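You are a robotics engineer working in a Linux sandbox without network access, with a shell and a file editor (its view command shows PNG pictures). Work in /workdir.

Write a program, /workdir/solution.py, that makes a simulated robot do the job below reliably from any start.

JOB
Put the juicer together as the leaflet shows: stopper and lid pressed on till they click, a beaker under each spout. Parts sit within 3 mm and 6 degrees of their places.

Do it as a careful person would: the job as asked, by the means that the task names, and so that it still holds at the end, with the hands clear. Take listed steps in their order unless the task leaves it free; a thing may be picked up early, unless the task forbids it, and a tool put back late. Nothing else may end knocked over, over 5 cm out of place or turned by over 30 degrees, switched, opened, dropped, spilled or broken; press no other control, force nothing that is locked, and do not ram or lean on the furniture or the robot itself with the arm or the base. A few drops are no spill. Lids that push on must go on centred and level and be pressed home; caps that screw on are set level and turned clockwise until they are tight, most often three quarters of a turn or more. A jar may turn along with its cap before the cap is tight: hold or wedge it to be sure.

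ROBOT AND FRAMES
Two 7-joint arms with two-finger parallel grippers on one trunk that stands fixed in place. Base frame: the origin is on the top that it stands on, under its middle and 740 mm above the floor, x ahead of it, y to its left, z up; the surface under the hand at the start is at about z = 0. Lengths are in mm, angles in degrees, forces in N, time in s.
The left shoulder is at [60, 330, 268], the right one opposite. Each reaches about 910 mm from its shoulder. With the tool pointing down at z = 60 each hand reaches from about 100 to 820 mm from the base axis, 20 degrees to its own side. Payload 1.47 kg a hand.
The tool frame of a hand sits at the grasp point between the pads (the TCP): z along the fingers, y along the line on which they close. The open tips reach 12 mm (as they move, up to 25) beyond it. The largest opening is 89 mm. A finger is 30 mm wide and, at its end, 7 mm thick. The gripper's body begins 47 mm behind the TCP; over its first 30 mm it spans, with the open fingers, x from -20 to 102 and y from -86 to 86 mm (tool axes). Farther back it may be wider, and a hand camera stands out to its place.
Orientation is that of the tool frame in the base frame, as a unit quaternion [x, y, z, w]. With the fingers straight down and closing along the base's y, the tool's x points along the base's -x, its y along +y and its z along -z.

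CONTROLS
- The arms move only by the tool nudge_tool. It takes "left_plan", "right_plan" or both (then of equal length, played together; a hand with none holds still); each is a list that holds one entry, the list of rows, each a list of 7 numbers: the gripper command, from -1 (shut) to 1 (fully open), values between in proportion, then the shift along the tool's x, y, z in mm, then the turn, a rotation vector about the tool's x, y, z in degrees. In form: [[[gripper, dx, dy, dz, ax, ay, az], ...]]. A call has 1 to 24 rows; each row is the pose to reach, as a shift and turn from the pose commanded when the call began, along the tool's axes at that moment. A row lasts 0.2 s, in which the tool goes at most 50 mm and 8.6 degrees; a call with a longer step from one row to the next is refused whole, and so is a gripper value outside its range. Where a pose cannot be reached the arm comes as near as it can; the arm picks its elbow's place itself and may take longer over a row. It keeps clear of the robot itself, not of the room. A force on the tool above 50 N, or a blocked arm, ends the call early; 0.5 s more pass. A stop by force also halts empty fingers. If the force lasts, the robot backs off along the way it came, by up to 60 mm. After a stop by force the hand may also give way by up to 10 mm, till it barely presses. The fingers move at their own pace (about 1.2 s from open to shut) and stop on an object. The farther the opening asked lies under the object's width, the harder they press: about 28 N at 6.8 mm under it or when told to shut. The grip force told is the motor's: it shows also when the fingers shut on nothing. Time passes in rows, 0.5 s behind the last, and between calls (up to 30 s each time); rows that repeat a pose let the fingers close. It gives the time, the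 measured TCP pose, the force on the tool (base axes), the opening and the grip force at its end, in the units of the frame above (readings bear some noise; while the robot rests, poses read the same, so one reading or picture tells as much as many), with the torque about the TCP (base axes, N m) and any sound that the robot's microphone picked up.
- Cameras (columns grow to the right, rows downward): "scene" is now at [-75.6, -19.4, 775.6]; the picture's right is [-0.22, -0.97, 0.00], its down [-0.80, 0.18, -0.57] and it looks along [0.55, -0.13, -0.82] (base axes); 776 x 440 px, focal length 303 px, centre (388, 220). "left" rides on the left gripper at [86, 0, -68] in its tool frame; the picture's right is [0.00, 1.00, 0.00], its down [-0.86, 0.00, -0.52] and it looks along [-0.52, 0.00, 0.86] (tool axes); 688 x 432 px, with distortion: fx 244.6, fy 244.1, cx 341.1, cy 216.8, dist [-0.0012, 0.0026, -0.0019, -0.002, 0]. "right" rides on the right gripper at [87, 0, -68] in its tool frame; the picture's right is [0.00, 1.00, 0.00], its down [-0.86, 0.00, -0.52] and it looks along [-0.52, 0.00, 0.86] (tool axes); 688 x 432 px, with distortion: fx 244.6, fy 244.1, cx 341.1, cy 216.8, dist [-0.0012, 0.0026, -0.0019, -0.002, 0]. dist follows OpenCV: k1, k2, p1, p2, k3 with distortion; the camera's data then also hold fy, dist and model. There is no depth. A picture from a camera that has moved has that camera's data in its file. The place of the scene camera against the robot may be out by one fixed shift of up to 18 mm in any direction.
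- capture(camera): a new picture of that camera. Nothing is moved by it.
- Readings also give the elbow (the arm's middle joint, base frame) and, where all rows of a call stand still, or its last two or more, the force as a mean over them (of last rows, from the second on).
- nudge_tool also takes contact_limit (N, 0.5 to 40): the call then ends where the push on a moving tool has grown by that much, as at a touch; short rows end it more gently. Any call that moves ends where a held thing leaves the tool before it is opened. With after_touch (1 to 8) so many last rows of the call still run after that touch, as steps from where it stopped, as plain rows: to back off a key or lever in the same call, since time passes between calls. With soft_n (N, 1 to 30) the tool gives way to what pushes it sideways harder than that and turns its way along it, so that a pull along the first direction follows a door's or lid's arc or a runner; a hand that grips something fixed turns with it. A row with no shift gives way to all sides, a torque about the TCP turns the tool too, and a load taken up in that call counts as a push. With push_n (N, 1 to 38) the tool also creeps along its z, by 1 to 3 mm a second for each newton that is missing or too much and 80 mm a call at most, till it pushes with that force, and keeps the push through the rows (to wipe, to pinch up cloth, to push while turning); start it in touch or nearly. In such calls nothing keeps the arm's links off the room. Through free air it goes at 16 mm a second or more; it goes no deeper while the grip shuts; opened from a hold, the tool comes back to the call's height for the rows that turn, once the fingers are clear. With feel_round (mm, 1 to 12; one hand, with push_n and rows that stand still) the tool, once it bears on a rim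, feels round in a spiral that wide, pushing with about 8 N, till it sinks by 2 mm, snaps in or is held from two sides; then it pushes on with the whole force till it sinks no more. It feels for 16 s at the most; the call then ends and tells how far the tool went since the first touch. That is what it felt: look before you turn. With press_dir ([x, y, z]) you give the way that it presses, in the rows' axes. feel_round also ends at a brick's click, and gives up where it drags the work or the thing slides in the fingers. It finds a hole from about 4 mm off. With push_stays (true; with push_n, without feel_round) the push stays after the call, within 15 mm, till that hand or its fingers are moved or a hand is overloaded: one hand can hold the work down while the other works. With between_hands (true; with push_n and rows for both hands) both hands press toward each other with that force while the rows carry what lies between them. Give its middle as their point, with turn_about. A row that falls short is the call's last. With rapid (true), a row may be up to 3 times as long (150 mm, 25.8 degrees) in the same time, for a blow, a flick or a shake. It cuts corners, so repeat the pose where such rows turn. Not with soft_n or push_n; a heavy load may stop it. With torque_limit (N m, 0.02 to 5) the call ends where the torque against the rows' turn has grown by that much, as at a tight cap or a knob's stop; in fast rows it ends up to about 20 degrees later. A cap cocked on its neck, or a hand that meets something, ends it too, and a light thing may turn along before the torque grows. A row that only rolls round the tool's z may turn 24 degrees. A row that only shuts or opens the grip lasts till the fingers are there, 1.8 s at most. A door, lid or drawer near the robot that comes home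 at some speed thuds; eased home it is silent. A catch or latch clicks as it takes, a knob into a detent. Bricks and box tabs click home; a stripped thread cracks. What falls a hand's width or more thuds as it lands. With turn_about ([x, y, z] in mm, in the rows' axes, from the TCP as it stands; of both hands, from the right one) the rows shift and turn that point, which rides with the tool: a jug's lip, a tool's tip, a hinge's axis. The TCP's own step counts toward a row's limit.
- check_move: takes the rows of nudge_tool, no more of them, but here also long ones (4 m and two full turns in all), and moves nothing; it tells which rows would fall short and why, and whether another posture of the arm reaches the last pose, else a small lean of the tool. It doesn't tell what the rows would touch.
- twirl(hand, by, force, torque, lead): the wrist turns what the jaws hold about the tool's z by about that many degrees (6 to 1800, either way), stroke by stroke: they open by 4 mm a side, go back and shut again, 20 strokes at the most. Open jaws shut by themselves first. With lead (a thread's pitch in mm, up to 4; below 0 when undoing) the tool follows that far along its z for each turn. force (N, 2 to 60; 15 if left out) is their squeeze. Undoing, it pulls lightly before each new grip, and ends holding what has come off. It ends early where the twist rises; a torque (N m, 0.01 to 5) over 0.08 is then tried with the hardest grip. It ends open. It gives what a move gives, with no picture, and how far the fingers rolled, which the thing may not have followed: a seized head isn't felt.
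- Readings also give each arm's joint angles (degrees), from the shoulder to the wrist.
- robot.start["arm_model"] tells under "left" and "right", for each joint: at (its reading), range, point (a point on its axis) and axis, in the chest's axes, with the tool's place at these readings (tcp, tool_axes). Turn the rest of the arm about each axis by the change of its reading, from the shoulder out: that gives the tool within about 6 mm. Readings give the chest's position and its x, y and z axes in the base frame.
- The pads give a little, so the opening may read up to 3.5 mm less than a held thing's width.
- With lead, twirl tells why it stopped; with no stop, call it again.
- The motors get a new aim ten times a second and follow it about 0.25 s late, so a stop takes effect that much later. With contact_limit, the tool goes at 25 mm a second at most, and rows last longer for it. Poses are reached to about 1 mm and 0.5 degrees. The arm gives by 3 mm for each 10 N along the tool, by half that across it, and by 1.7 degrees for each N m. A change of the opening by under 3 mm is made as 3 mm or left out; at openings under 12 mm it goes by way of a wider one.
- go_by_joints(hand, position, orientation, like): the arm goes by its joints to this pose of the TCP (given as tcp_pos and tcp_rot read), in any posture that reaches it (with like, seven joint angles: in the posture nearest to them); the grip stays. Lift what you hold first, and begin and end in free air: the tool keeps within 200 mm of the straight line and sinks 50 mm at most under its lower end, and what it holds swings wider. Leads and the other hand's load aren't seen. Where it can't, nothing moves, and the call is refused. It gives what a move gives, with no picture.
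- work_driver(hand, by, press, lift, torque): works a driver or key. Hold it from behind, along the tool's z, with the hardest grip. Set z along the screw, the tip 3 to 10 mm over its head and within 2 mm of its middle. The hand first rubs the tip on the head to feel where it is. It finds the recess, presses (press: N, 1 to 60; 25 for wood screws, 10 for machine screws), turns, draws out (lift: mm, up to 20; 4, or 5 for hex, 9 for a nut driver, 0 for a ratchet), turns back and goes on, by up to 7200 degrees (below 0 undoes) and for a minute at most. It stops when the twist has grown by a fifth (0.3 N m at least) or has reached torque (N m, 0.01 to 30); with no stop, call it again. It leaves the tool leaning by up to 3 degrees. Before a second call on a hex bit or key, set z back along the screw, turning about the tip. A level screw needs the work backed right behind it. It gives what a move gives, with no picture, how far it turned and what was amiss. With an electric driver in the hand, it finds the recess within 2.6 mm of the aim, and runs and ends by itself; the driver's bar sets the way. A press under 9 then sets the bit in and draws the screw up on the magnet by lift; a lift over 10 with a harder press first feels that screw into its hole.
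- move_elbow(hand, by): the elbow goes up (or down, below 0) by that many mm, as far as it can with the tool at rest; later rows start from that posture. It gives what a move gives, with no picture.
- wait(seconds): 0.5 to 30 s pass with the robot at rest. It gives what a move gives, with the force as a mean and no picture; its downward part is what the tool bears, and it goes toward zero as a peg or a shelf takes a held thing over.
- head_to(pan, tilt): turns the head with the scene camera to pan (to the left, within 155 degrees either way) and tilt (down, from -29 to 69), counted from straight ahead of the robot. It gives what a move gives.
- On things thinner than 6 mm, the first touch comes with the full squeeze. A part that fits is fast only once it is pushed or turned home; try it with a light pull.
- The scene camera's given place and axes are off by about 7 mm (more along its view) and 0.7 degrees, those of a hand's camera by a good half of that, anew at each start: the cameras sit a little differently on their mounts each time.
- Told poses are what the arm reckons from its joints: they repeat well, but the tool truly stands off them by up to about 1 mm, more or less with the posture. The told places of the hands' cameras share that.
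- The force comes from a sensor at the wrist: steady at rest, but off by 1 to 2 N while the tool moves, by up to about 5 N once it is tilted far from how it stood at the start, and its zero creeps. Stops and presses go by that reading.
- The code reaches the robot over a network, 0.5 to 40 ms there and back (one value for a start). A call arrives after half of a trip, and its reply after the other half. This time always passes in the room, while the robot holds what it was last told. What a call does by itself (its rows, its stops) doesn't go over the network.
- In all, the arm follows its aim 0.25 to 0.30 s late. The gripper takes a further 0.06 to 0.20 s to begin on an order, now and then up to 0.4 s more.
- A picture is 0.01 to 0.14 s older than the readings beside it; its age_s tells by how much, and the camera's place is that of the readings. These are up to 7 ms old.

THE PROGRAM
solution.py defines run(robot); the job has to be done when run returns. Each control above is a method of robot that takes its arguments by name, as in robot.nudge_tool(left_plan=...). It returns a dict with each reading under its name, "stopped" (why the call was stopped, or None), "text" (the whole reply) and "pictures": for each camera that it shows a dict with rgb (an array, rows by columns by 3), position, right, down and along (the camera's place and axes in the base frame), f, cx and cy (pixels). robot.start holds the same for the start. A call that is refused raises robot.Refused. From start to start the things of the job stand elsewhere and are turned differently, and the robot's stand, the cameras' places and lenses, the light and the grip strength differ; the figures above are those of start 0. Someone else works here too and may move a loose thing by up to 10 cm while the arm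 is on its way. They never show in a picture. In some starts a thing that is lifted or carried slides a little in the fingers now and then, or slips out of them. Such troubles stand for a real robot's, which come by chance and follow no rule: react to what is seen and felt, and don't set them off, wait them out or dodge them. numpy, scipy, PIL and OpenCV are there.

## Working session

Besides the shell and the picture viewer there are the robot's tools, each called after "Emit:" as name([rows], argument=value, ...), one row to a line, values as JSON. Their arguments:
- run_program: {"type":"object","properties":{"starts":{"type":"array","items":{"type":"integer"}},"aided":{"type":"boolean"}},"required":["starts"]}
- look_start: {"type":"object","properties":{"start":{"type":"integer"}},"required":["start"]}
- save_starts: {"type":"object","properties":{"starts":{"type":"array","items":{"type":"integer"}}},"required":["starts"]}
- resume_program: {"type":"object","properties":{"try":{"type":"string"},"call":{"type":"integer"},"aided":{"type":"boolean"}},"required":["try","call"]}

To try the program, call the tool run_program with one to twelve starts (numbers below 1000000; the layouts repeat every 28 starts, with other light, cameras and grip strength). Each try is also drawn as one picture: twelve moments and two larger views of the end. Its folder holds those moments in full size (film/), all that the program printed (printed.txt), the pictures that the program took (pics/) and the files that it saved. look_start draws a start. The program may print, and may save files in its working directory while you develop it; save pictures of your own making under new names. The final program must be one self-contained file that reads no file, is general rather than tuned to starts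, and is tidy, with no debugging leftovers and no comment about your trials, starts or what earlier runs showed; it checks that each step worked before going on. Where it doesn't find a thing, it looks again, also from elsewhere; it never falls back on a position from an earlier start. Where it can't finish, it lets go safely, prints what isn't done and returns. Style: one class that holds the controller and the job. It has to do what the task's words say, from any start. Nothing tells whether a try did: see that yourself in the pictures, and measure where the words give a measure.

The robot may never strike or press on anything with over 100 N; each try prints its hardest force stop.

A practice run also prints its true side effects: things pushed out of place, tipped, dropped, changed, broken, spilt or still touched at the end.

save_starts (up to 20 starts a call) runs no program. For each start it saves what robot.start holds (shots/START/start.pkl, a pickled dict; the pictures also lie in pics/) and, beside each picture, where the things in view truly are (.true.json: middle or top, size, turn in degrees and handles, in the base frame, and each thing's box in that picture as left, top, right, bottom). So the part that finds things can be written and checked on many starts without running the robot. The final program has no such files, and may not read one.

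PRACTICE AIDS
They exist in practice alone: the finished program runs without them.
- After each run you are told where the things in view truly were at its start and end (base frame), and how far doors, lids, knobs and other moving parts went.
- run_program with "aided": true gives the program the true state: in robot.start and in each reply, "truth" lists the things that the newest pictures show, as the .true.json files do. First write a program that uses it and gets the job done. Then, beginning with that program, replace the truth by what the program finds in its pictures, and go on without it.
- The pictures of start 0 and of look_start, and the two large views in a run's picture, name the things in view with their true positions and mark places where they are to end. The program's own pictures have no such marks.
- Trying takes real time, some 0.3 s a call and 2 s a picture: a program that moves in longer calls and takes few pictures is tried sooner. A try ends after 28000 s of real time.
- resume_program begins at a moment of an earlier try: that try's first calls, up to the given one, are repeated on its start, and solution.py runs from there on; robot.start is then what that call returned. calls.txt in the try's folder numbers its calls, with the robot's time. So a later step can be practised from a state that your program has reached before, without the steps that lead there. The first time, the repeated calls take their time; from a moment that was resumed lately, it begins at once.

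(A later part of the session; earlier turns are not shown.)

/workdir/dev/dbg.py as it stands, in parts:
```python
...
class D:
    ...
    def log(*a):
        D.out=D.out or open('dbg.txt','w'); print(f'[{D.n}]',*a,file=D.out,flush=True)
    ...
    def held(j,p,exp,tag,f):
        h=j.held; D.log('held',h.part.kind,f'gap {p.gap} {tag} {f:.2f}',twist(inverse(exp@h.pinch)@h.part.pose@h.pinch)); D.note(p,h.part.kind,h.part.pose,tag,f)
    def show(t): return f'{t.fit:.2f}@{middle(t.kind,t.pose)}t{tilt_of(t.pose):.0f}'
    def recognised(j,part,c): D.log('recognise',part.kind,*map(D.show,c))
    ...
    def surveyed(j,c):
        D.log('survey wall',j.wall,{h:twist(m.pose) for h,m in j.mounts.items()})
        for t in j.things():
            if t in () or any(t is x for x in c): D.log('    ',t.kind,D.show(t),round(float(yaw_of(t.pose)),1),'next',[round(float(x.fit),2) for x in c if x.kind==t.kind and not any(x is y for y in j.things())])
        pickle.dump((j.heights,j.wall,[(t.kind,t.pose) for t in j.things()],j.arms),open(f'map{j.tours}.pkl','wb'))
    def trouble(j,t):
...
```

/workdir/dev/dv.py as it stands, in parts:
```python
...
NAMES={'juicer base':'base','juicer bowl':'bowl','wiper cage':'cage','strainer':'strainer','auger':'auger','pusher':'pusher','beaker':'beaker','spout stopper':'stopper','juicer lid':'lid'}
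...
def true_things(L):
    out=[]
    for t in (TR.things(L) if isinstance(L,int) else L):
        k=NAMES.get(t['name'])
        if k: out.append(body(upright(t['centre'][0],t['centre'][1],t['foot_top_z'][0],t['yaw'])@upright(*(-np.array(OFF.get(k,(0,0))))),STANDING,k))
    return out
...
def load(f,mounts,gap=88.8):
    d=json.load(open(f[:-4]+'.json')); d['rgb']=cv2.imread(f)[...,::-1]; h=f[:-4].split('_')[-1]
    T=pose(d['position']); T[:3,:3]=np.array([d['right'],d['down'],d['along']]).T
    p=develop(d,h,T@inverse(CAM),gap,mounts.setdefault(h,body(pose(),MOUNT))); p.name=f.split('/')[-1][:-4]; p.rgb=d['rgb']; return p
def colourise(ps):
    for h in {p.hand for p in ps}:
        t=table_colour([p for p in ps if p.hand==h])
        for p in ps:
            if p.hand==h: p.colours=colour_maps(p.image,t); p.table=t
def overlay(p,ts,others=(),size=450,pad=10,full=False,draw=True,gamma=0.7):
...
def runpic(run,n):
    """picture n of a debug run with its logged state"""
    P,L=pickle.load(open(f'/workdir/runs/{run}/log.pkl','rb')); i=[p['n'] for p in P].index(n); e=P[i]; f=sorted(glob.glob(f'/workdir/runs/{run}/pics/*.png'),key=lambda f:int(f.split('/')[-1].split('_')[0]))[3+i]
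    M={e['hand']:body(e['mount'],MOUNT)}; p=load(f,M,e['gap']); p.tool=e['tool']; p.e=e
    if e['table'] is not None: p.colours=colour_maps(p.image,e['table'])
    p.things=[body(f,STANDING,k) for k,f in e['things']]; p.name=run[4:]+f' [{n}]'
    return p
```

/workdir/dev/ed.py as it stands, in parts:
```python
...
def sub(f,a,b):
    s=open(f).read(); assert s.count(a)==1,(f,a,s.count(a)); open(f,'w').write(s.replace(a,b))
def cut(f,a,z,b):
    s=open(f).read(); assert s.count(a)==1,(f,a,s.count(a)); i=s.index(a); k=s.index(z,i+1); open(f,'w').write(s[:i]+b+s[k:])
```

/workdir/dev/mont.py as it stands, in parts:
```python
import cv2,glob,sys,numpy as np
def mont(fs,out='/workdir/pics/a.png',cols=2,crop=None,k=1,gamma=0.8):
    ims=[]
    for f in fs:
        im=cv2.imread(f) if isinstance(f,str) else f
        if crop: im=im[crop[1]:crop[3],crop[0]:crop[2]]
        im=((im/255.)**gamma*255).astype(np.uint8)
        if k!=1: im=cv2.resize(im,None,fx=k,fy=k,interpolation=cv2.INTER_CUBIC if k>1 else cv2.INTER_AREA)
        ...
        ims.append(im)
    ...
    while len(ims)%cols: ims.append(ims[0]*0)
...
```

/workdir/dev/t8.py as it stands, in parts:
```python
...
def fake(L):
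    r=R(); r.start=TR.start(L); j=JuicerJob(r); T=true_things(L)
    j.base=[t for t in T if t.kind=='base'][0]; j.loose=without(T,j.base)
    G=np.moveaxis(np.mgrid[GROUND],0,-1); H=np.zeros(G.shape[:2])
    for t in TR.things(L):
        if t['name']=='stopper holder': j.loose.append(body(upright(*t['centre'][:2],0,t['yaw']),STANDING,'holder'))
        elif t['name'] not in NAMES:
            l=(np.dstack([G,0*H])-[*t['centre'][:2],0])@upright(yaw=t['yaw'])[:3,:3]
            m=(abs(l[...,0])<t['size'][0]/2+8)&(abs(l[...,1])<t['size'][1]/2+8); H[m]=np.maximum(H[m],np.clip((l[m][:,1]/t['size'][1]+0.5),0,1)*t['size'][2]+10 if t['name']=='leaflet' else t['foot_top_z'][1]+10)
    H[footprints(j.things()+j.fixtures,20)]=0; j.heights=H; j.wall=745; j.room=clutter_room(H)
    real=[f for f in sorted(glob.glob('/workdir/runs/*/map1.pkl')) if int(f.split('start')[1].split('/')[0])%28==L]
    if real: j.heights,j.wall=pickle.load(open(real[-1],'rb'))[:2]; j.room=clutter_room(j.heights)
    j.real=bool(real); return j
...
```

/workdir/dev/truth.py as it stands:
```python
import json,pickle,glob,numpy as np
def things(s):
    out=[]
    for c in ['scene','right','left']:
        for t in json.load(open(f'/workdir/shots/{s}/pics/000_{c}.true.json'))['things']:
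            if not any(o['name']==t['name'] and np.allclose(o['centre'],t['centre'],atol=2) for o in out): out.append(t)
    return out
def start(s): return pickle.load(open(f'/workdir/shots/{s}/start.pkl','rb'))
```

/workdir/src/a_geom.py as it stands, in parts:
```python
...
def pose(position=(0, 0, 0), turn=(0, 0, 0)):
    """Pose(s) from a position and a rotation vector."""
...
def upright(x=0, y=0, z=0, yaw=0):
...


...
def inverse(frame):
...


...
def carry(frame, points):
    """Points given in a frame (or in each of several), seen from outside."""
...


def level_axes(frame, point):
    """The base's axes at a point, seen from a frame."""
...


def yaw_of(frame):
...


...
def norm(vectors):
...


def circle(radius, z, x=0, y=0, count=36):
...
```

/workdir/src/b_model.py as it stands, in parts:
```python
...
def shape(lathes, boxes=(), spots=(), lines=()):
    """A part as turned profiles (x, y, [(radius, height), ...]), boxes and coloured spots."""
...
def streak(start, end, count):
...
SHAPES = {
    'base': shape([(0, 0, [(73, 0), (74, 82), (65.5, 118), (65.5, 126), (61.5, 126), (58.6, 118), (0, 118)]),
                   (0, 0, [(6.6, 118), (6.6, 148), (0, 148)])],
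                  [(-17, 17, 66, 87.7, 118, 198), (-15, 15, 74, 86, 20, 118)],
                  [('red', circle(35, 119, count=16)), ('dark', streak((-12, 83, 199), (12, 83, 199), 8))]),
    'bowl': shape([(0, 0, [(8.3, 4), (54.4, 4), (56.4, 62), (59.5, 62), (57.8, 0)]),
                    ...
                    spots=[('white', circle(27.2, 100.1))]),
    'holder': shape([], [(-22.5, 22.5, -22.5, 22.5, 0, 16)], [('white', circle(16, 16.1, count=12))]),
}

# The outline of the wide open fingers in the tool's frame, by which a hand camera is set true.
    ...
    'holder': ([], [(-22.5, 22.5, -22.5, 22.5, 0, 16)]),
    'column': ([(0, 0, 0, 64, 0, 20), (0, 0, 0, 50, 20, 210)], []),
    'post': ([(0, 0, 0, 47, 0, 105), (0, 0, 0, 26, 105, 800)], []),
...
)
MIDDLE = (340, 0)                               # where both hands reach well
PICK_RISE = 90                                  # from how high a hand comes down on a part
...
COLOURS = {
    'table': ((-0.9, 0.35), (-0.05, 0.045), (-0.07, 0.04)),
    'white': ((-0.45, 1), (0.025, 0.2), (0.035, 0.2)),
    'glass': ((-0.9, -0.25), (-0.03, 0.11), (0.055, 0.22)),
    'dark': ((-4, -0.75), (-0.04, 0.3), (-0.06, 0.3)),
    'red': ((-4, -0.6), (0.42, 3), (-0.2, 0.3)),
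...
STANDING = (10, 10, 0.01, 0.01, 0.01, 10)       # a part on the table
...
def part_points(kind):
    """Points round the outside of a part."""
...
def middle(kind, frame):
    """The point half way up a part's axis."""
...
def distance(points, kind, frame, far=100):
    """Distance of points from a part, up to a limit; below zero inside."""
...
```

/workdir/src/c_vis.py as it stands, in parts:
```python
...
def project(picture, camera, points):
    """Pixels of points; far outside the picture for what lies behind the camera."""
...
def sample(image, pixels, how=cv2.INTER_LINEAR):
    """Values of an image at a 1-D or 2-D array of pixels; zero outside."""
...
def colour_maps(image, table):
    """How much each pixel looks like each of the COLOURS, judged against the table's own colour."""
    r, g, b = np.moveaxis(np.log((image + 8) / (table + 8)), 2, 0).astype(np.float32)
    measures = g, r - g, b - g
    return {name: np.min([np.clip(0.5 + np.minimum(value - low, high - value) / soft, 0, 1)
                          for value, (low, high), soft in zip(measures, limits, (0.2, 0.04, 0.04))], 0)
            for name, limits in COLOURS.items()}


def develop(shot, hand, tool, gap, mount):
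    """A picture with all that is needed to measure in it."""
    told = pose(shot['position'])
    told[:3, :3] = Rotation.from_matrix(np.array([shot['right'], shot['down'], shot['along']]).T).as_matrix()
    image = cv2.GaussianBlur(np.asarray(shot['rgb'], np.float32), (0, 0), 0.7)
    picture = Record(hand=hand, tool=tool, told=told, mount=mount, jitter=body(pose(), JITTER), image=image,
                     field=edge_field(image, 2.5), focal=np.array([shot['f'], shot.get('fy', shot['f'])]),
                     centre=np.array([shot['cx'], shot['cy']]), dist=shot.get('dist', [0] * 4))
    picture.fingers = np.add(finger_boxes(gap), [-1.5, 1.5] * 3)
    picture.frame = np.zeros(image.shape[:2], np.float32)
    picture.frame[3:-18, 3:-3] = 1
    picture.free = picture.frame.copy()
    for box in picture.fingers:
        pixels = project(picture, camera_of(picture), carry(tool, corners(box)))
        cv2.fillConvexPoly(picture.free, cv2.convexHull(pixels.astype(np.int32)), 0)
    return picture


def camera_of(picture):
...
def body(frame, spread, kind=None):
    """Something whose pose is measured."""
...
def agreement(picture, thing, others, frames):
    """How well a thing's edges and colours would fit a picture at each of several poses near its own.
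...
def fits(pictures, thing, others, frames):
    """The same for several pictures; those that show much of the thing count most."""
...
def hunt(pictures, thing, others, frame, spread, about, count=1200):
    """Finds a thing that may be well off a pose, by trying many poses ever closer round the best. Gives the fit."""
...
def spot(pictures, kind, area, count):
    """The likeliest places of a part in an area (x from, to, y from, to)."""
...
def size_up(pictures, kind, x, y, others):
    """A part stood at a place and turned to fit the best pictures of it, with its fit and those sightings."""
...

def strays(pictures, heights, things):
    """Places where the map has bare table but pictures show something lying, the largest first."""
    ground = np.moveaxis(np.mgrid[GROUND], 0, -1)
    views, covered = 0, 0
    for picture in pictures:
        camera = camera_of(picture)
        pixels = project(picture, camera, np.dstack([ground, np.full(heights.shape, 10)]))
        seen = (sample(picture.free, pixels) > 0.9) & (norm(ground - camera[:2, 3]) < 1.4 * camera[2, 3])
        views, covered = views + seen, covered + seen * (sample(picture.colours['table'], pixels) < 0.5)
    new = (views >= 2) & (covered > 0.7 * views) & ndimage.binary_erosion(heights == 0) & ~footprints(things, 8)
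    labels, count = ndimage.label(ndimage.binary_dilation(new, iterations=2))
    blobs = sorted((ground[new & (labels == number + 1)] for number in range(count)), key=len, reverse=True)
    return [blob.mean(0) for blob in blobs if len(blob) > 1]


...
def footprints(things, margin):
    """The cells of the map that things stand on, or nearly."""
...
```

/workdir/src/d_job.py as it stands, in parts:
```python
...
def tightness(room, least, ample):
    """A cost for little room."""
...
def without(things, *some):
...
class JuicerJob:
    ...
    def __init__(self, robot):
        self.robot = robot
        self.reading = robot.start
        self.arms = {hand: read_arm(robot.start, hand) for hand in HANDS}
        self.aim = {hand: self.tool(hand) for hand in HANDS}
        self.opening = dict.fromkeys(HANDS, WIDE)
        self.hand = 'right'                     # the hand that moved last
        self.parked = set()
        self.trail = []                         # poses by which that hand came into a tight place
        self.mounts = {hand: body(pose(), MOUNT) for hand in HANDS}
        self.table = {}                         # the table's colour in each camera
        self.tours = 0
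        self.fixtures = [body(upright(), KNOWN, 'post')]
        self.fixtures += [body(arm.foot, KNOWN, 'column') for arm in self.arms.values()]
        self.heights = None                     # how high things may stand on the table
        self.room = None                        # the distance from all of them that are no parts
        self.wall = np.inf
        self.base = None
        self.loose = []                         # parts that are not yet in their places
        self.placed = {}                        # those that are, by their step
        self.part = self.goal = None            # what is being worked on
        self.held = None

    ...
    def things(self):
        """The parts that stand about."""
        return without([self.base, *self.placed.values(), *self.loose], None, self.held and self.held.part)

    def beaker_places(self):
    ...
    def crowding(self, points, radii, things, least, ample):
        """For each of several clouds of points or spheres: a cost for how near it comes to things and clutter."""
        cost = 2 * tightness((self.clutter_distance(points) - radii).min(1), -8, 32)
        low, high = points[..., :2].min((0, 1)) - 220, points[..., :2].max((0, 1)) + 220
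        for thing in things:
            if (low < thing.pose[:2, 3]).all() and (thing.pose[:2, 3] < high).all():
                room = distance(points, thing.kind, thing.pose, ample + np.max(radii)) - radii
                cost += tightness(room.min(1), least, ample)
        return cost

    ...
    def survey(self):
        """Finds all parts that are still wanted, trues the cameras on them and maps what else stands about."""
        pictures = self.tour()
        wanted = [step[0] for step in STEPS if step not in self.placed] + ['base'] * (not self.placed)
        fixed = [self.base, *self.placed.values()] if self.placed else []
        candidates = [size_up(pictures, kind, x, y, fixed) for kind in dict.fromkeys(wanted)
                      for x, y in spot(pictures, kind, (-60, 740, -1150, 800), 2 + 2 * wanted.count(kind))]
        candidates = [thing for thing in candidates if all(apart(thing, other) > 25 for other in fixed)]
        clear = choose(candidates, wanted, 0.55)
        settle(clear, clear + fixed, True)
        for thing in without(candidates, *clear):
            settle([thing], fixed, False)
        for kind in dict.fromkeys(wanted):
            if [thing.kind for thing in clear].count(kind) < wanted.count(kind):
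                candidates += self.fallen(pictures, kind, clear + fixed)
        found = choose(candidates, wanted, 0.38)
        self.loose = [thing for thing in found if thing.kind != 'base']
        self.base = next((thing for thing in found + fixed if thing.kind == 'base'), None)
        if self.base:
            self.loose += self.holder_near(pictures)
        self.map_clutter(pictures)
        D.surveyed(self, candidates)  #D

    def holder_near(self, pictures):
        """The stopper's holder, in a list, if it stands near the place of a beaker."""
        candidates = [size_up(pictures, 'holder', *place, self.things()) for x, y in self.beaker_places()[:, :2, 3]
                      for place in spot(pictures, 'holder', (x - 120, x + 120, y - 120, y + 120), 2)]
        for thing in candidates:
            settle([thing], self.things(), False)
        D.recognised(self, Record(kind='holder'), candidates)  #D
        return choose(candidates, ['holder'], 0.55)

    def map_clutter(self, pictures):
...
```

View /workdir/pics/a.png

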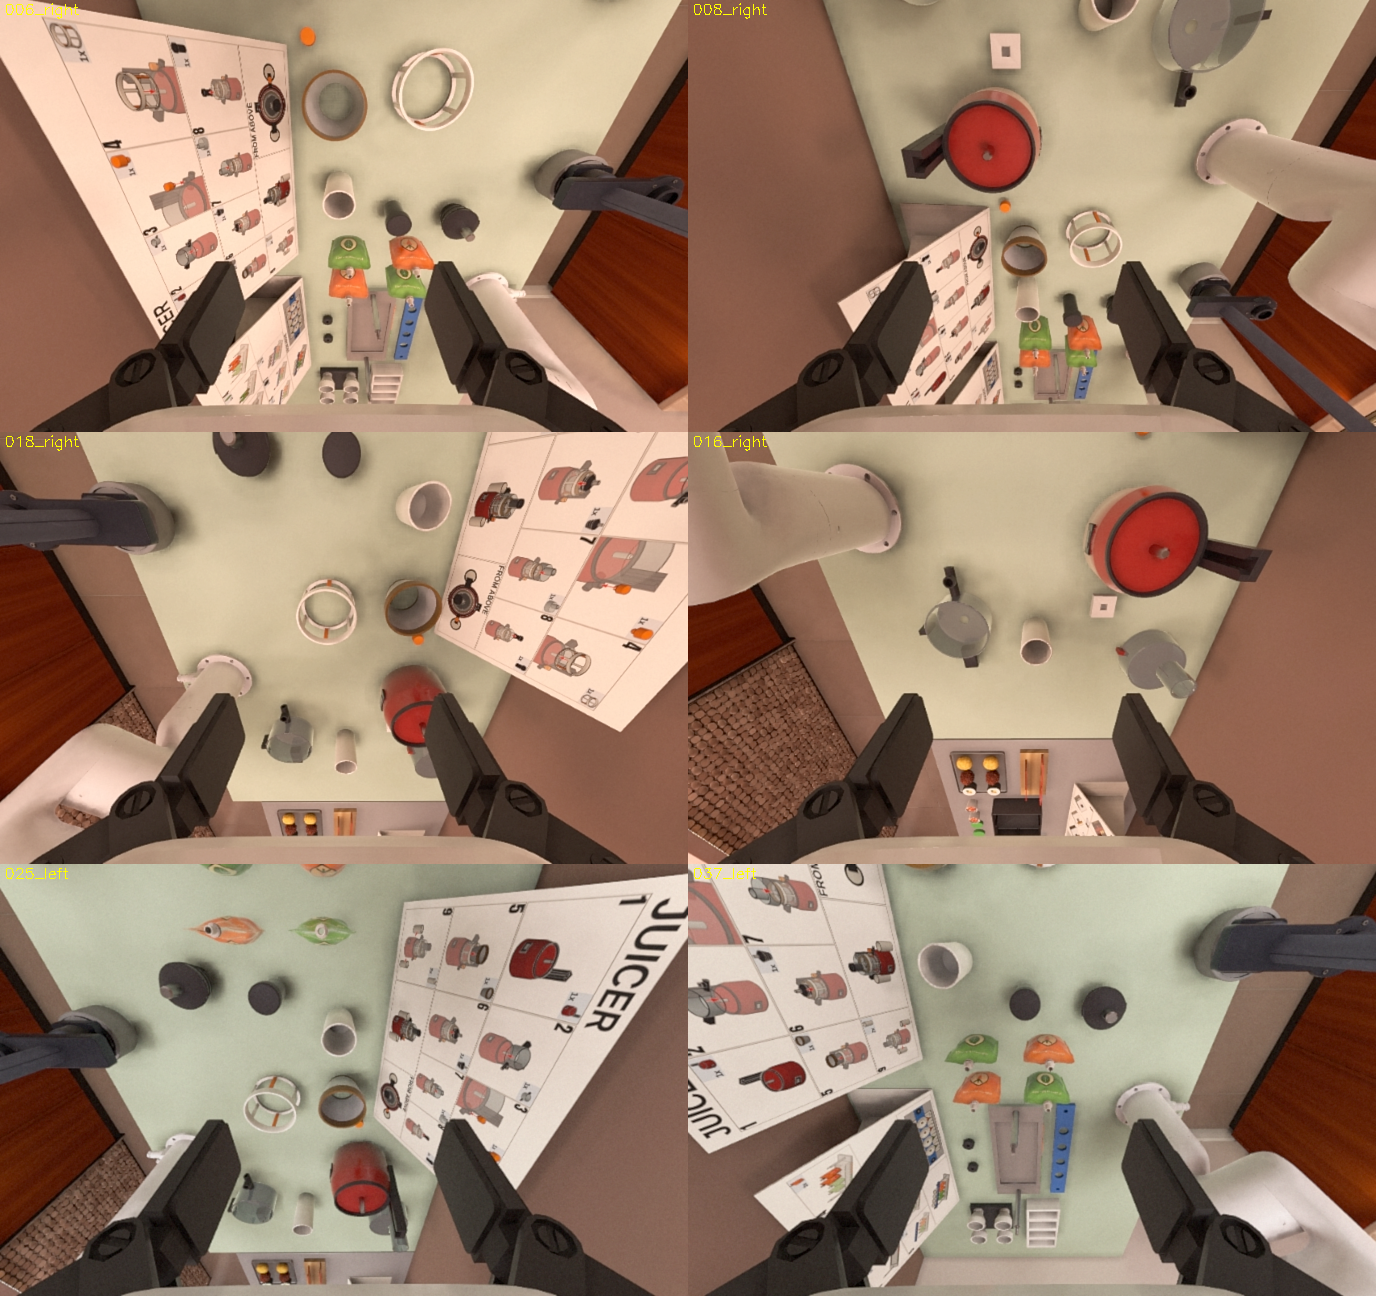

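```bash
cd /workdir/dev; grep -n "survey wall" -A14 ../runs/015_start50/dbg.txt | head -30; cat > t14.py <<E
from dv import *
from scipy.optimize import least_squares
P,L=pickle.load(open('/workdir/runs/015_start50/log.pkl','rb'))
ns=[p['n'] for p in P][:12]; print(ns)
mounts={}
for e in P[12:]: mounts.setdefault(e['hand'],e['mount'])
ps={}
for n in ns:
    p=runpic('015_start50',n); p.mount.pose=mounts.get(p.hand,p.mount.pose); ps[n]=p
def tri(obs):
    f=lambda X: np.concatenate([project(ps[n],camera_of(ps[n]),X[None])[0]-uv for n,uv in obs])
    r=least_squares(f,[550,0,0]); return r.x,r.fun
print(tri([(ns[0],(286,45)),(ns[1],(302,208)),(ns[5],(436,202))]))
print(tri([(ns[0],(15,13)),(ns[1],(150,302)),(ns[5],(622,298))]))
print([t for t in TR.things(22) if t['name']=='leaflet'])
E
python3 t14.py
```

```text
2:[30] survey wall 745 {'right': array([ 1.9,  2.3, -3.7,  0.2,  0.3, -0.1]), 'left': array([ 1.7,  4.7,  4.3, -0.4,  0.3, -0. ])}
3-[30]      base 0.84@[ 503.5 -366.6   99. ]t0 -93.4 next []
4-[30]      strainer 0.84@[ 455.9 -129.9   42.5]t0 -0.0 next []
5-[30]      stopper 0.82@[ 496.1 -219.2   13. ]t0 -0.0 next [0.16, 0.16]
6-[30]      beaker 0.78@[ 347.4 -543.2   50. ]t0 -0.0 next [0.22, 0.17, 0.24, 0.18]
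7-[30]      beaker 0.77@[448.8  22.6  50. ]t0 0.0 next [0.22, 0.17, 0.24, 0.18]
8-[30]      pusher 0.73@[333.1  79.6  39. ]t0 0.0 next [0.24, 0.24, 0.24]
9-[30]      auger 0.72@[200.2  92.4  49. ]t0 0.0 next [0.28, 0.24, 0.33]
10-[30]      lid 0.65@[ 605.  -610.3   57.5]t0 76.5 next [0.24, 0.17]
11-[30]      bowl 0.64@[ 200.5 -522.8   31. ]t0 95.4 next [0.22, 0.2, 0.08]
12-[30]      cage 0.58@[ 307.3 -150.    35.5]t0 85.5 next [0.24, 0.07, 0.08]
13-[30] built in strainer 3 3
14-[30] built in stopper 213 209
15-[30] built in beaker 2 2
16-[30] built in beaker 2 2
[5, 7, 9, 11, 13, 15, 20, 22, 24, 26, 28, 30]
(array([ 531.37, -209.23,   14.43]), array([-0.41, -0.48, -1.16,  1.  , -1.72, -0.51]))
(array([ 675.38, -204.29,  256.86]), array([-11.44,   3.18,  13.82,   0.89,  -8.67, -11.21]))
[{'name': 'leaflet', 'centre': [637.0, -5.0, 133.0], 'size': [420.0, 193.0, 265.0], 'yaw': -92.0, 'tilt': 0, 'foot_top_z': [0.0, 265.0], 'box': [76, 87, 316, 266]}]
```

```bash
cd /workdir; python3 - <<E
import sys; sys.path.insert(0,'dev')
from mont import mont
import cv2
a=cv2.imread('runs/015_start50/pics/008_right.png')[170:400,120:350]
b=cv2.imread('runs/015_start50/pics/037_left.png')[130:360,40:270]
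c=cv2.imread('runs/015_start50/pics/018_right.png')[130:360,410:640]
d=cv2.imread('runs/015_start50/pics/006_right.png')[0:230,120:350]
mont([a,b,c,d],cols=2,k=2.6)
E
```

```text
(no output)
```

View /workdir/pics/a.png

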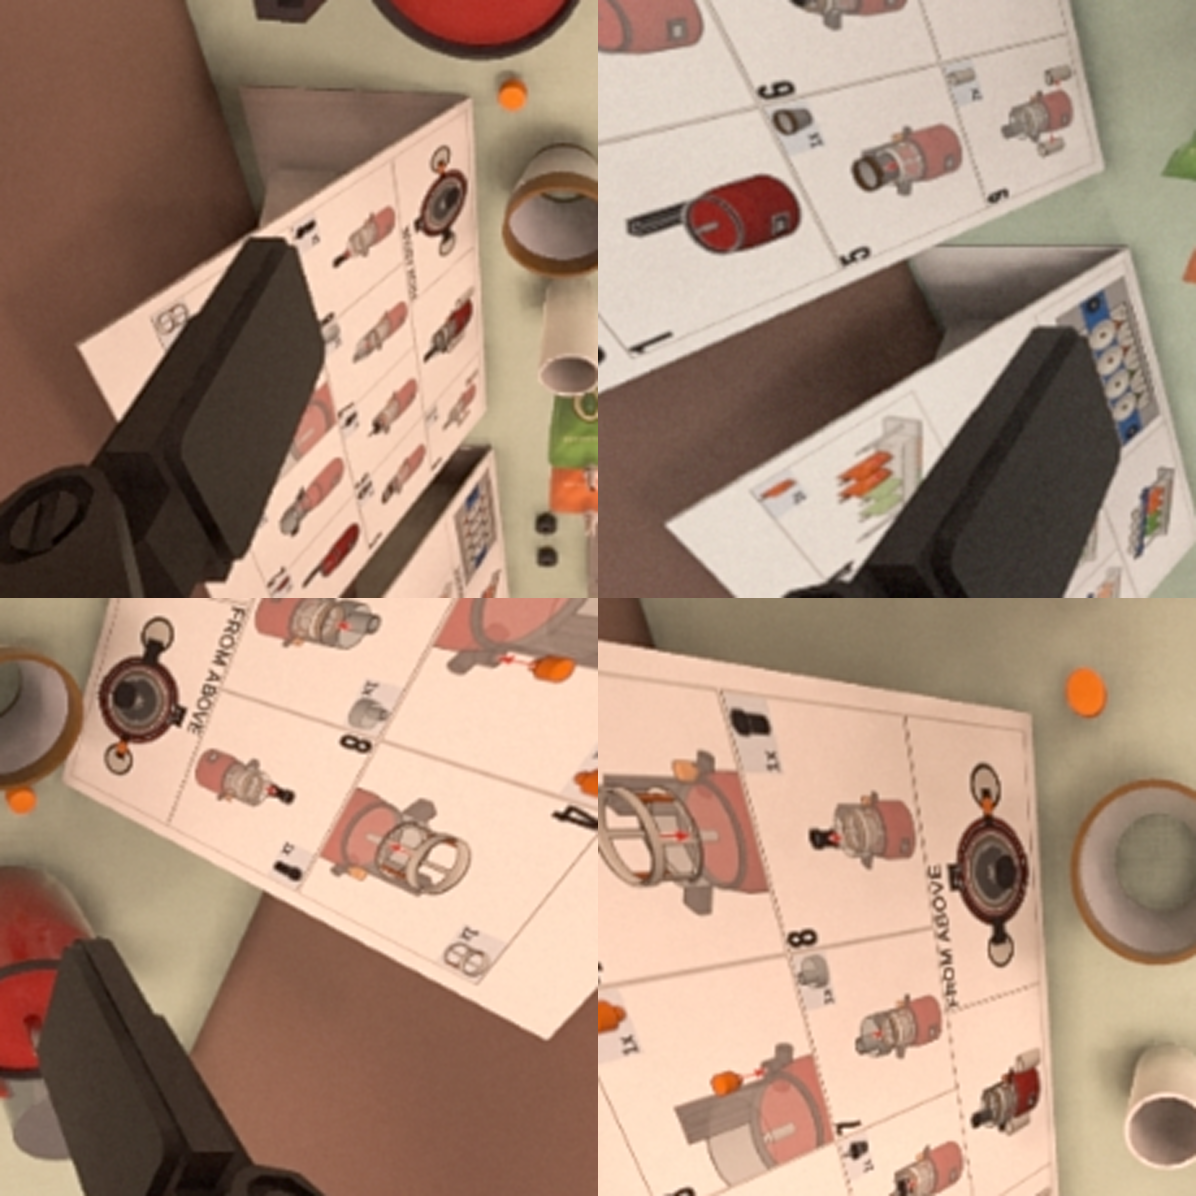

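```bash
cd /workdir/dev; cat >> t14.py <<E
print('top',tri([(ns[1],(150,303)),(ns[5],(621,299))]))
print('bottom left',tri([(ns[6],(404,38)),(ns[11],(234,195))]))
print('bottom right',tri([(ns[0],(286,44)),(ns[1],(301.5,208)),(ns[5],(435,199))]))
print('foot', (inverse(upright(637,-5,0,-92+90))@np.array([[531.4,-209,0,1],[675,-204,0,1]]).T).T)
E
python3 t14.py | tail -5; python3 - <<E
import sys; sys.path.insert(0,'/workdir/dev')
import truth as TR
print({tuple(t['size']) for L in range(28) for t in TR.things(L) if t['name']=='leaflet'})
print({t['name'] for L in range(28) for t in TR.things(L)})
E
```

```text
top (array([ 682.34, -215.58,  266.34]), array([ 0.01, -0.01,  0.01,  0.  ]))
bottom left (array([556.14, 218.06, -20.92]), array([3.63, 2.15, 4.97, 2.07]))
bottom right (array([ 532.44, -209.1 ,    8.16]), array([-0.32,  0.97, -0.75, -0.37, -1.18,  1.08]))
foot [[ -98.42 -207.56    0.      1.  ]
 [  44.92 -197.55    0.      1.  ]]
{(420.0, 193.0, 265.0)}
{'juicer bowl', 'leaflet', 'juicer lid', 'strainer', 'wiper cage', 'spout stopper', 'empty carrot pouch', 'thumb nut', 'small croquette', 'auger', 'juicer base', 'empty kale pouch', 'stopper holder', 'pusher', 'beaker'}
```

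```bash
cd /workdir; cat dev/ed.py; ls runs; PYTHONPATH=dev python3 - <<'E'
from ed import *
sub(B,"""    'holder': shape([], [(-22.5, 22.5, -22.5, 22.5, 0, 16)], [('white', circle(16, 16.1, count=12))]),
""","""    'holder': shape([], [(-22.5, 22.5, -22.5, 22.5, 0, 16)], [('white', circle(16, 16.1, count=12))]),
    'leaflet': shape([], [(0, 1, -210, 210, 0, 301)]),
""")
sub(B,"""    'column': (""","""    'leaflet': ([], [(-2, 170, -211, 211, 0, 305)]),
    'column': (""")
sub(B,"""MIDDLE = (340, 0) ""","""LEANING = pose((0, 0, 4), (0, 30, 0))           # a leaflet's sheet, from the middle of its lower edge
MIDDLE = (340, 0) """)
sub(C,'''def strays(pictures''','''def home_in(pictures, kind, frame, turn, others):
    """A thing fitted to the nearest pictures from a rough pose, of which the turn may be off by so much."""
    pictures = sorted(pictures, key=lambda picture: norm(picture.told[:2, 3] - frame[:2, 3]))[:6]
    thing, about = body(frame, STANDING, kind), level_axes(frame, middle(kind, frame))
    thing.fit = hunt(pictures, thing, others, frame, (6, 6, 0.01, 0.01, 0.01, turn), about, 300)
    return thing


def find_leaflets(pictures, others):
    """The white sheets that lean at the back of the table."""
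    frames = upright(*np.mgrid[400:620:8, -800:800:8]) @ LEANING
    rims = [np.vstack([streak((0, -210 + inset, inset), (0, 210 - inset, inset), 12)]
                      + [streak((0, side * (210 - inset), 20), (0, side * (210 - inset), 280), 8) for side in (-1, 1)])
            for inset in (8, -8)]
    inner, outer = (carry(frames, rim).reshape(-1, len(rim), 3) for rim in rims)
    total, seen = 0, 1
    for picture in pictures:
        pixels = [project(picture, camera_of(picture), points) for points in (inner, outer)]
        free = sample(picture.free, pixels[0]) * sample(picture.free, pixels[1])
        step = sample(picture.colours['white'], pixels[0]) - sample(picture.colours['white'], pixels[1])
        total, seen = total + (free * step).sum(1), seen + free.sum(1)
    score = (total / seen).reshape(frames.shape[:2])
    peaks = (score == ndimage.maximum_filter(score, (60, 60))) & (score > 0.25)
    D.log('leaflets', frames[peaks][:, :2, 3], score[peaks])  #D
    return [home_in(pictures, 'leaflet', frame, 2, others) for frame in frames[peaks]]


def strays(pictures''')
E
cd dev; cat > t15.py <<'E'
from dv import *
import dv
class D: log=staticmethod(print)
dv.D=D
def surveypics(run):
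    P,L=pickle.load(open(f'/workdir/runs/{run}/log.pkl','rb')); ns=[p['n'] for p in P][:12]; mounts={}; tab={}
    for e in P[12:]: mounts.setdefault(e['hand'],e['mount'])
    ps=[runpic(run,n) for n in ns]
    for p in ps: p.mount.pose=mounts.get(p.hand,p.mount.pose)
    colourise(ps); return ps
if __name__=='__main__':
  for run in sys.argv[1:]:
    ps=surveypics(run); L=int(run.split('start')[1])%28; T=true_things(L); t0=time.time()
    ls=find_leaflets(ps,T); print(run,time.time()-t0)
    for l in ls: print('  ',round(l.fit,2),(l.pose@inverse(LEANING)@upright(96.5))[:3,3],yaw_of(l.pose)-90)
    print('   true',[(t['centre'],t['yaw']) for t in TR.things(L) if t['name'] in('leaflet','stopper holder')])
    h=[t for t in TR.things(L) if t['name']=='stopper holder']
    if h:
        x,y=h[0]['centre'][:2]; t0=time.time()
        for pl in spot(ps,'holder',(x-100,x+140,y-120,y+120),3):
            t=home_in(ps,'holder',upright(*pl),25,T); print('   holder',pl,round(t.fit,2),t.pose[:2,3],yaw_of(t.pose),time.time()-t0)
E
OMP_NUM_THREADS=1 python3 t15.py 015_start50 015_start28
```

```text
A,B,C,J=('/workdir/src/'+f for f in ('a_geom.py','b_model.py','c_vis.py','d_job.py'))
def sub(f,a,b):
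    s=open(f).read(); assert s.count(a)==1,(f,a,s.count(a)); open(f,'w').write(s.replace(a,b))
def cut(f,a,z,b):
    s=open(f).read(); assert s.count(a)==1,(f,a,s.count(a)); i=s.index(a); k=s.index(z,i+1); open(f,'w').write(s[:i]+b+s[k:])
002_start1
004_start0
005_start0
006_start0
007_start0
008_start0
009_start31
009_start35
009_start36
009_start41
009_start47
009_start55
010_start0
010_start41
010_start47
011_start47
012_start22
013_start22
014_start22
015_start28
015_start50
leaflets [[536.  -8.]
 [544. 488.]] [0.46 0.64]
015_start50 0.5961215496063232
   0.71 [636.87  -5.1    0.  ] -91.72878381205382
   0.75 [636.56 504.42   0.  ] -90.21480482653
   true [([637.0, -5.0, 133.0], -92.0), ([483.0, -490.0, 8.0], -90.0)]
   holder (np.float64(483.0), np.float64(-490.0)) 0.87 [ 483.03 -488.99] 0.4153702387086731 0.26869654655456543
leaflets [[552. 200.]
 [552. 696.]] [0.42 0.61]
015_start28 0.6312830448150635
   0.84 [640.67 199.98  -0.  ] -89.93506707869287
   0.88 [641.23 693.88  -0.01] -89.83930379994125
   true [([483.0, -290.0, 8.0], -90.0), ([642.0, 200.0, 133.0], -90.0)]
   holder (np.float64(473.0), np.float64(-288.0)) 0.46 [ 484.4  -289.16] 0.05059284284541862 0.2566225528717041
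```

```bash
cd /workdir/dev; cat > t16.py <<'E'
from t15 import *
ps=surveypics('015_start28'); T=true_things(0)
t=home_in(ps,'holder',upright(473,-288),25,T)
near=sorted(ps,key=lambda p:norm(p.told[:2,3]-t.pose[:2,3]))[:6]
for p in near:
    sp=carry(t.pose,SHAPES['holder'].spots[0][1]); uv=project(p,camera_of(p),sp)
    print(p.name,agreement(p,t,T,t.pose[None]),sample(p.colours['white'],uv).mean(), np.log((sample(p.image,uv).mean(0)+8)/(p.table+8)))
mont([overlay(p,[t],T,300,25) for p in near],cols=3,gamma=1)
E
OMP_NUM_THREADS=1 python3 t16.py
```

```text
start28 [5] (array([0.]), 0) 0.0 [-3.47 -3.33 -3.11]
start28 [13] (array([0.39]), np.float64(206.44727596051135)) 0.0 [0.02 0.16 0.27]
start28 [7] (array([0.36]), np.float64(143.8504293388469)) 0.0 [0.02 0.16 0.29]
start28 [30] (array([0.]), 0) 0.0 [-3.24 -3.24 -3.09]
start28 [15] (array([0.79]), np.float64(122.76397582303028)) 0.9778273 [ 0.02 -0.03  0.06]
start28 [11] (array([0.]), 0) 0.0 [-3.47 -3.33 -3.11]
```

View /workdir/pics/a.png

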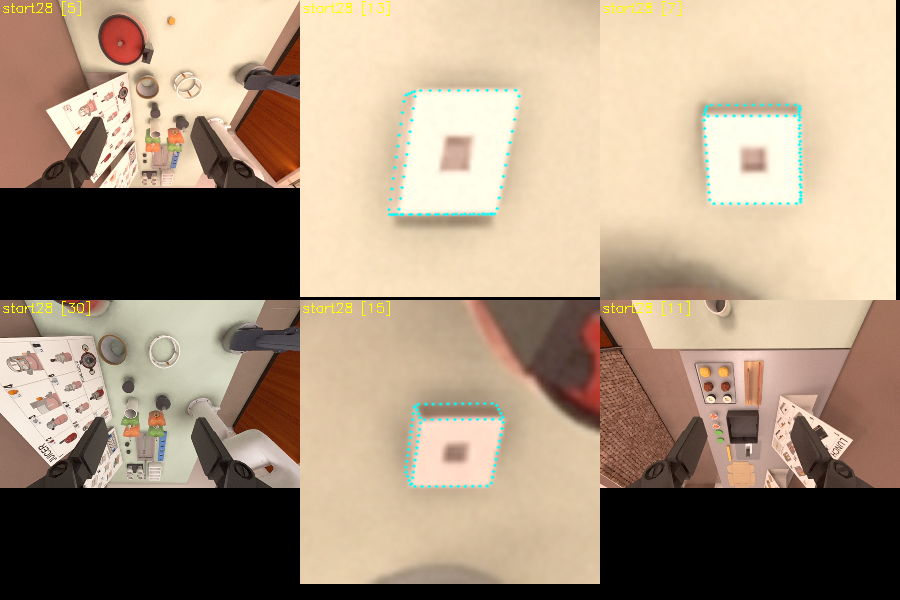

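```bash
cd /workdir; PYTHONPATH=dev python3 - <<'E'
from ed import *
cut(C,'''    r, g, b = np.moveaxis(np.log((image + 8)''','''def develop(''','''    r, g, b = np.moveaxis(np.log((image + 8) / (table + 8)), 2, 0).astype(np.float32)
    glare = np.float32(9) * (image[..., 0] > 249)          # where red is cut off, it may be anything higher
    measures = (g, g), (r - g + glare, r - g), (b - g, b - g)
    return {name: np.min([np.clip(0.5 + np.minimum(most - low, high - least) / soft, 0, 1)
                          for (most, least), (low, high), soft in zip(measures, limits, (0.2, 0.04, 0.04))], 0)
            for name, limits in COLOURS.items()}


''')
sub(C,"""    return [home_in(pictures, 'leaflet', frame, 2, others) for frame in frames[peaks]]""",
"""    candidates = [home_in(pictures, 'leaflet', frame, 2, others) for frame in frames[peaks]]
    return [thing for thing in candidates if thing.fit > 0.5]""")
sub(C,"""    D.log('leaflets', frames[peaks][:, :2, 3], score[peaks])  #D
""","")
sub(C,"""    pictures = sorted(pictures, key=lambda picture: norm(picture.told[:2, 3] - frame[:2, 3]))[:6]
    thing, about""","""    pictures = [picture for picture in pictures if norm(picture.told[:2, 3] - frame[:2, 3]) < 600]
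    thing, about""")
cut(J,"""        candidates = [size_up(pictures, 'holder', *place""","""        D.recognised(self, Record(kind='holder')""","""        candidates = [home_in(pictures, 'holder', upright(*place), 25, self.things())
                      for x, y in self.beaker_places()[:, :2, 3]
                      for place in spot(pictures, 'holder', (x - 120, x + 120, y - 120, y + 120), 3)]
""")
sub(J,"""        self.base = None
        self.loose = []""","""        self.leaflets = []
        self.base = None
        self.loose = []""")
sub(J,'''        """The parts that stand about."""
        return without([self.base, *self.placed.values(), *self.loose], None, self.held and self.held.part)''',
'''        """All that stands about and is known by its shape."""
        things = [self.base, *self.placed.values(), *self.loose, *self.leaflets]
        return without(things, None, self.held and self.held.part)''')
sub(J,"""        if self.base:
            self.loose += self.holder_near(pictures)""","""        self.leaflets = find_leaflets(pictures, found + fixed)
        if self.base:
            self.loose += self.holder_near(pictures)""")
sub(J,"""        low, high = points[..., :2].min((0, 1)) - 220, points[..., :2].max((0, 1)) + 220
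        for thing in things:
            if (low < thing.pose[:2, 3]).all() and (thing.pose[:2, 3] < high).all():
                room = distance(points, thing.kind, thing.pose, ample + np.max(radii)) - radii
                cost += tightness(room.min(1), least, ample)
""","""        far = ample + np.max(radii)
        low, high = points.min((0, 1)) - far, points.max((0, 1)) + far
        for thing in things:
            outside = carry(thing.pose, part_points(thing.kind))
            if (low < outside.max(0)).all() and (outside.min(0) < high).all():
                cost += tightness((distance(points, thing.kind, thing.pose, far) - radii).min(1), least, ample)
""")
E
cd dev; python3 - <<'E'
import re
s=open('dbg.py').read()
s=s.replace("        pickle.dump((j.heights","        for t in j.leaflets+[t for t in j.loose if t.kind=='holder']: D.log('    ',t.kind,D.show(t),round(float(yaw_of(t.pose)),1))\n        pickle.dump((j.heights")
open('dbg.py','w').write(s)
s=open('t8.py').read()
s=s.replace("""        elif t['name'] not in NAMES:""","""        elif t['name']=='leaflet': j.leaflets.append(body(upright(*t['centre'][:2],0,t['yaw']+90)@upright(-96.5)@LEANING,STANDING,'leaflet'))
        elif t['name'] not in NAMES:""")
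s=s.replace("j.heights,j.wall=pickle.load(open(real[-1],'rb'))[:2]; j.room","j.heights,j.wall=pickle.load(open(real[-1],'rb'))[:2]; j.heights[footprints(j.leaflets,20)]=0; j.room")
open('t8.py','w').write(s)
E
cat > t17.py <<'E'
from t15 import *
import t8
for run in sys.argv[1:]:
    ps=surveypics(run); L=int(run.split('start')[1])%28; j=t8.fake(L); j.loose=[t for t in j.loose if t.kind!='holder']
    j.leaflets=find_leaflets(ps,j.things()); print([(round(l.fit,2),l.pose[:2,3]) for l in j.leaflets])
    dv.D.recognised=lambda j,p,c: print([(round(t.fit,2),t.pose[:2,3]) for t in c])
    j.loose+=j.holder_near(ps); j.map_clutter(ps)
    im=cv2.applyColorMap((j.heights*0.9).astype(np.uint8),cv2.COLORMAP_JET)[::-1,::-1]; im=cv2.resize(im,None,fx=5,fy=5,interpolation=cv2.INTER_NEAREST)
    for t in j.things():
        for q in carry(t.pose,part_points(t.kind)): cv2.circle(im,(int((995-q[1])/2),int((795-q[0])/2)),1,(255,255,255),-1)
    globals().setdefault('ims',[]).append(im)
mont(ims,cols=1,gamma=1)
E
OMP_NUM_THREADS=1 python3 t17.py 015_start28 015_start50
```

```text
[(0.88, array([545., 694.])), (0.84, array([551., 201.]))]
[(0.53, array([570.,  21.])), (0.12, array([662.,   7.])), (0.11, array([622.,  57.])), (0.84, array([ 484., -289.]))]
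[(0.75, array([540.,  -2.])), (0.65, array([549., 486.]))]
[(0.87, array([ 483., -489.])), (0.47, array([ 555., -188.])), (0.25, array([ 560., -190.])), (0.12, array([ 606., -198.]))]
```

View /workdir/pics/a.png

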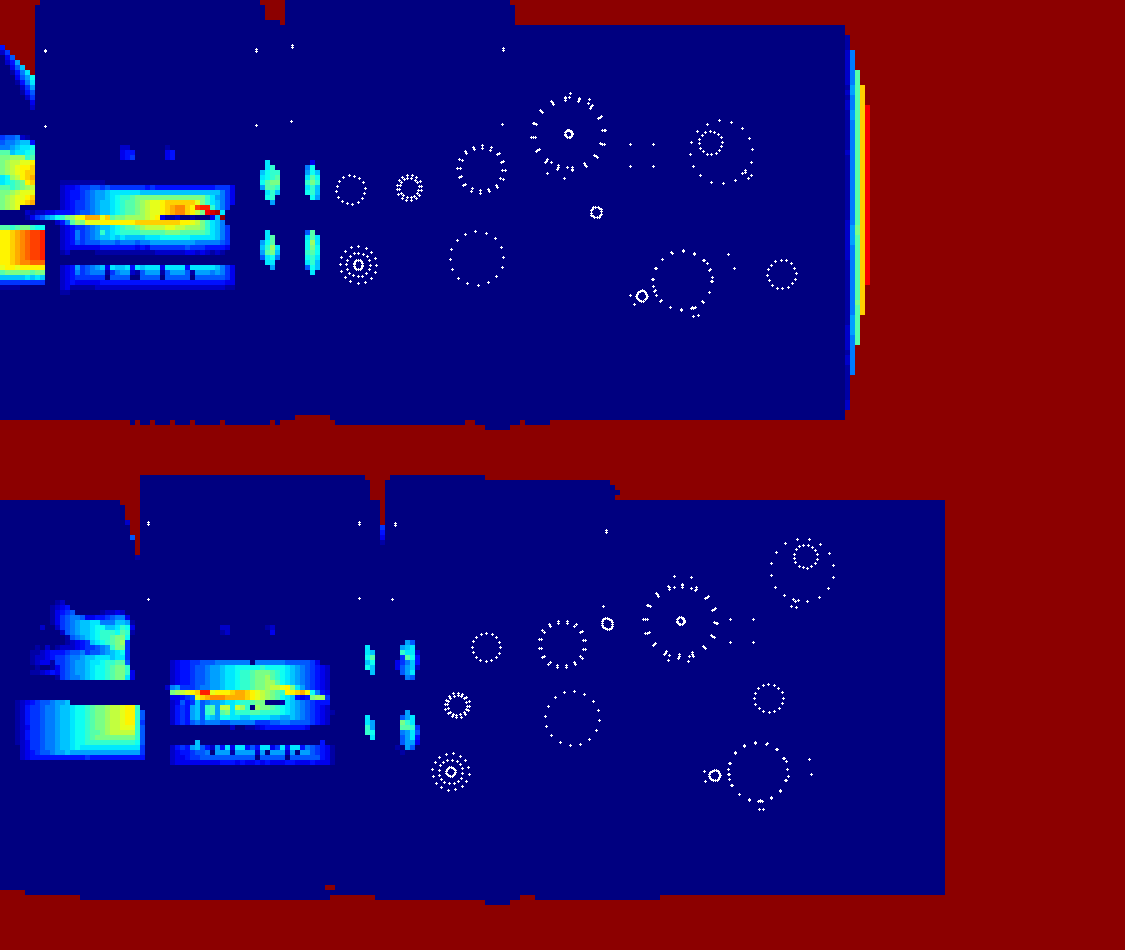

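```bash
cd /workdir/dev; cat > t18.py <<'E'
from t15 import *
for run in sys.argv[1:]:
    ps=surveypics(run); L=int(run.split('start')[1])%28; T=true_things(L)
    t=[t for t in TR.things(L) if t['name']=='leaflet'][0]
    F=upright(*t['centre'][:2],0,t['yaw']+90)@upright(-96.5)@LEANING; th=body(F,STANDING,'leaflet')
    d=np.arange(-12,13,1.5)
    print(d); print(fits(ps,th,T,upright(d)@F)[0]); print(fits(ps,th,T,upright(0,d)@F)[0])
    near=[p for p in ps if agreement(p,th,T,F[None])[1]>100]
mont([overlay(p,[th],T,560,25) for p in near][:4],cols=2,gamma=1)
E
OMP_NUM_THREADS=1 python3 t18.py 015_start50 015_start28
```

```text
[-12.  -10.5  -9.   -7.5  -6.   -4.5  -3.   -1.5   0.    1.5   3.    4.5   6.    7.5   9.   10.5  12. ]
[0.33 0.42 0.51 0.61 0.65 0.68 0.73 0.76 0.74 0.75 0.72 0.67 0.58 0.51 0.48 0.46 0.47]
[0.42 0.46 0.49 0.5  0.55 0.59 0.62 0.71 0.74 0.72 0.66 0.64 0.63 0.68 0.69 0.66 0.58]
[-12.  -10.5  -9.   -7.5  -6.   -4.5  -3.   -1.5   0.    1.5   3.    4.5   6.    7.5   9.   10.5  12. ]
[0.43 0.49 0.57 0.63 0.66 0.7  0.77 0.84 0.85 0.81 0.78 0.78 0.79 0.72 0.64 0.55 0.45]
[0.51 0.53 0.57 0.54 0.48 0.52 0.67 0.82 0.85 0.8  0.67 0.56 0.57 0.66 0.62 0.57 0.52]
```

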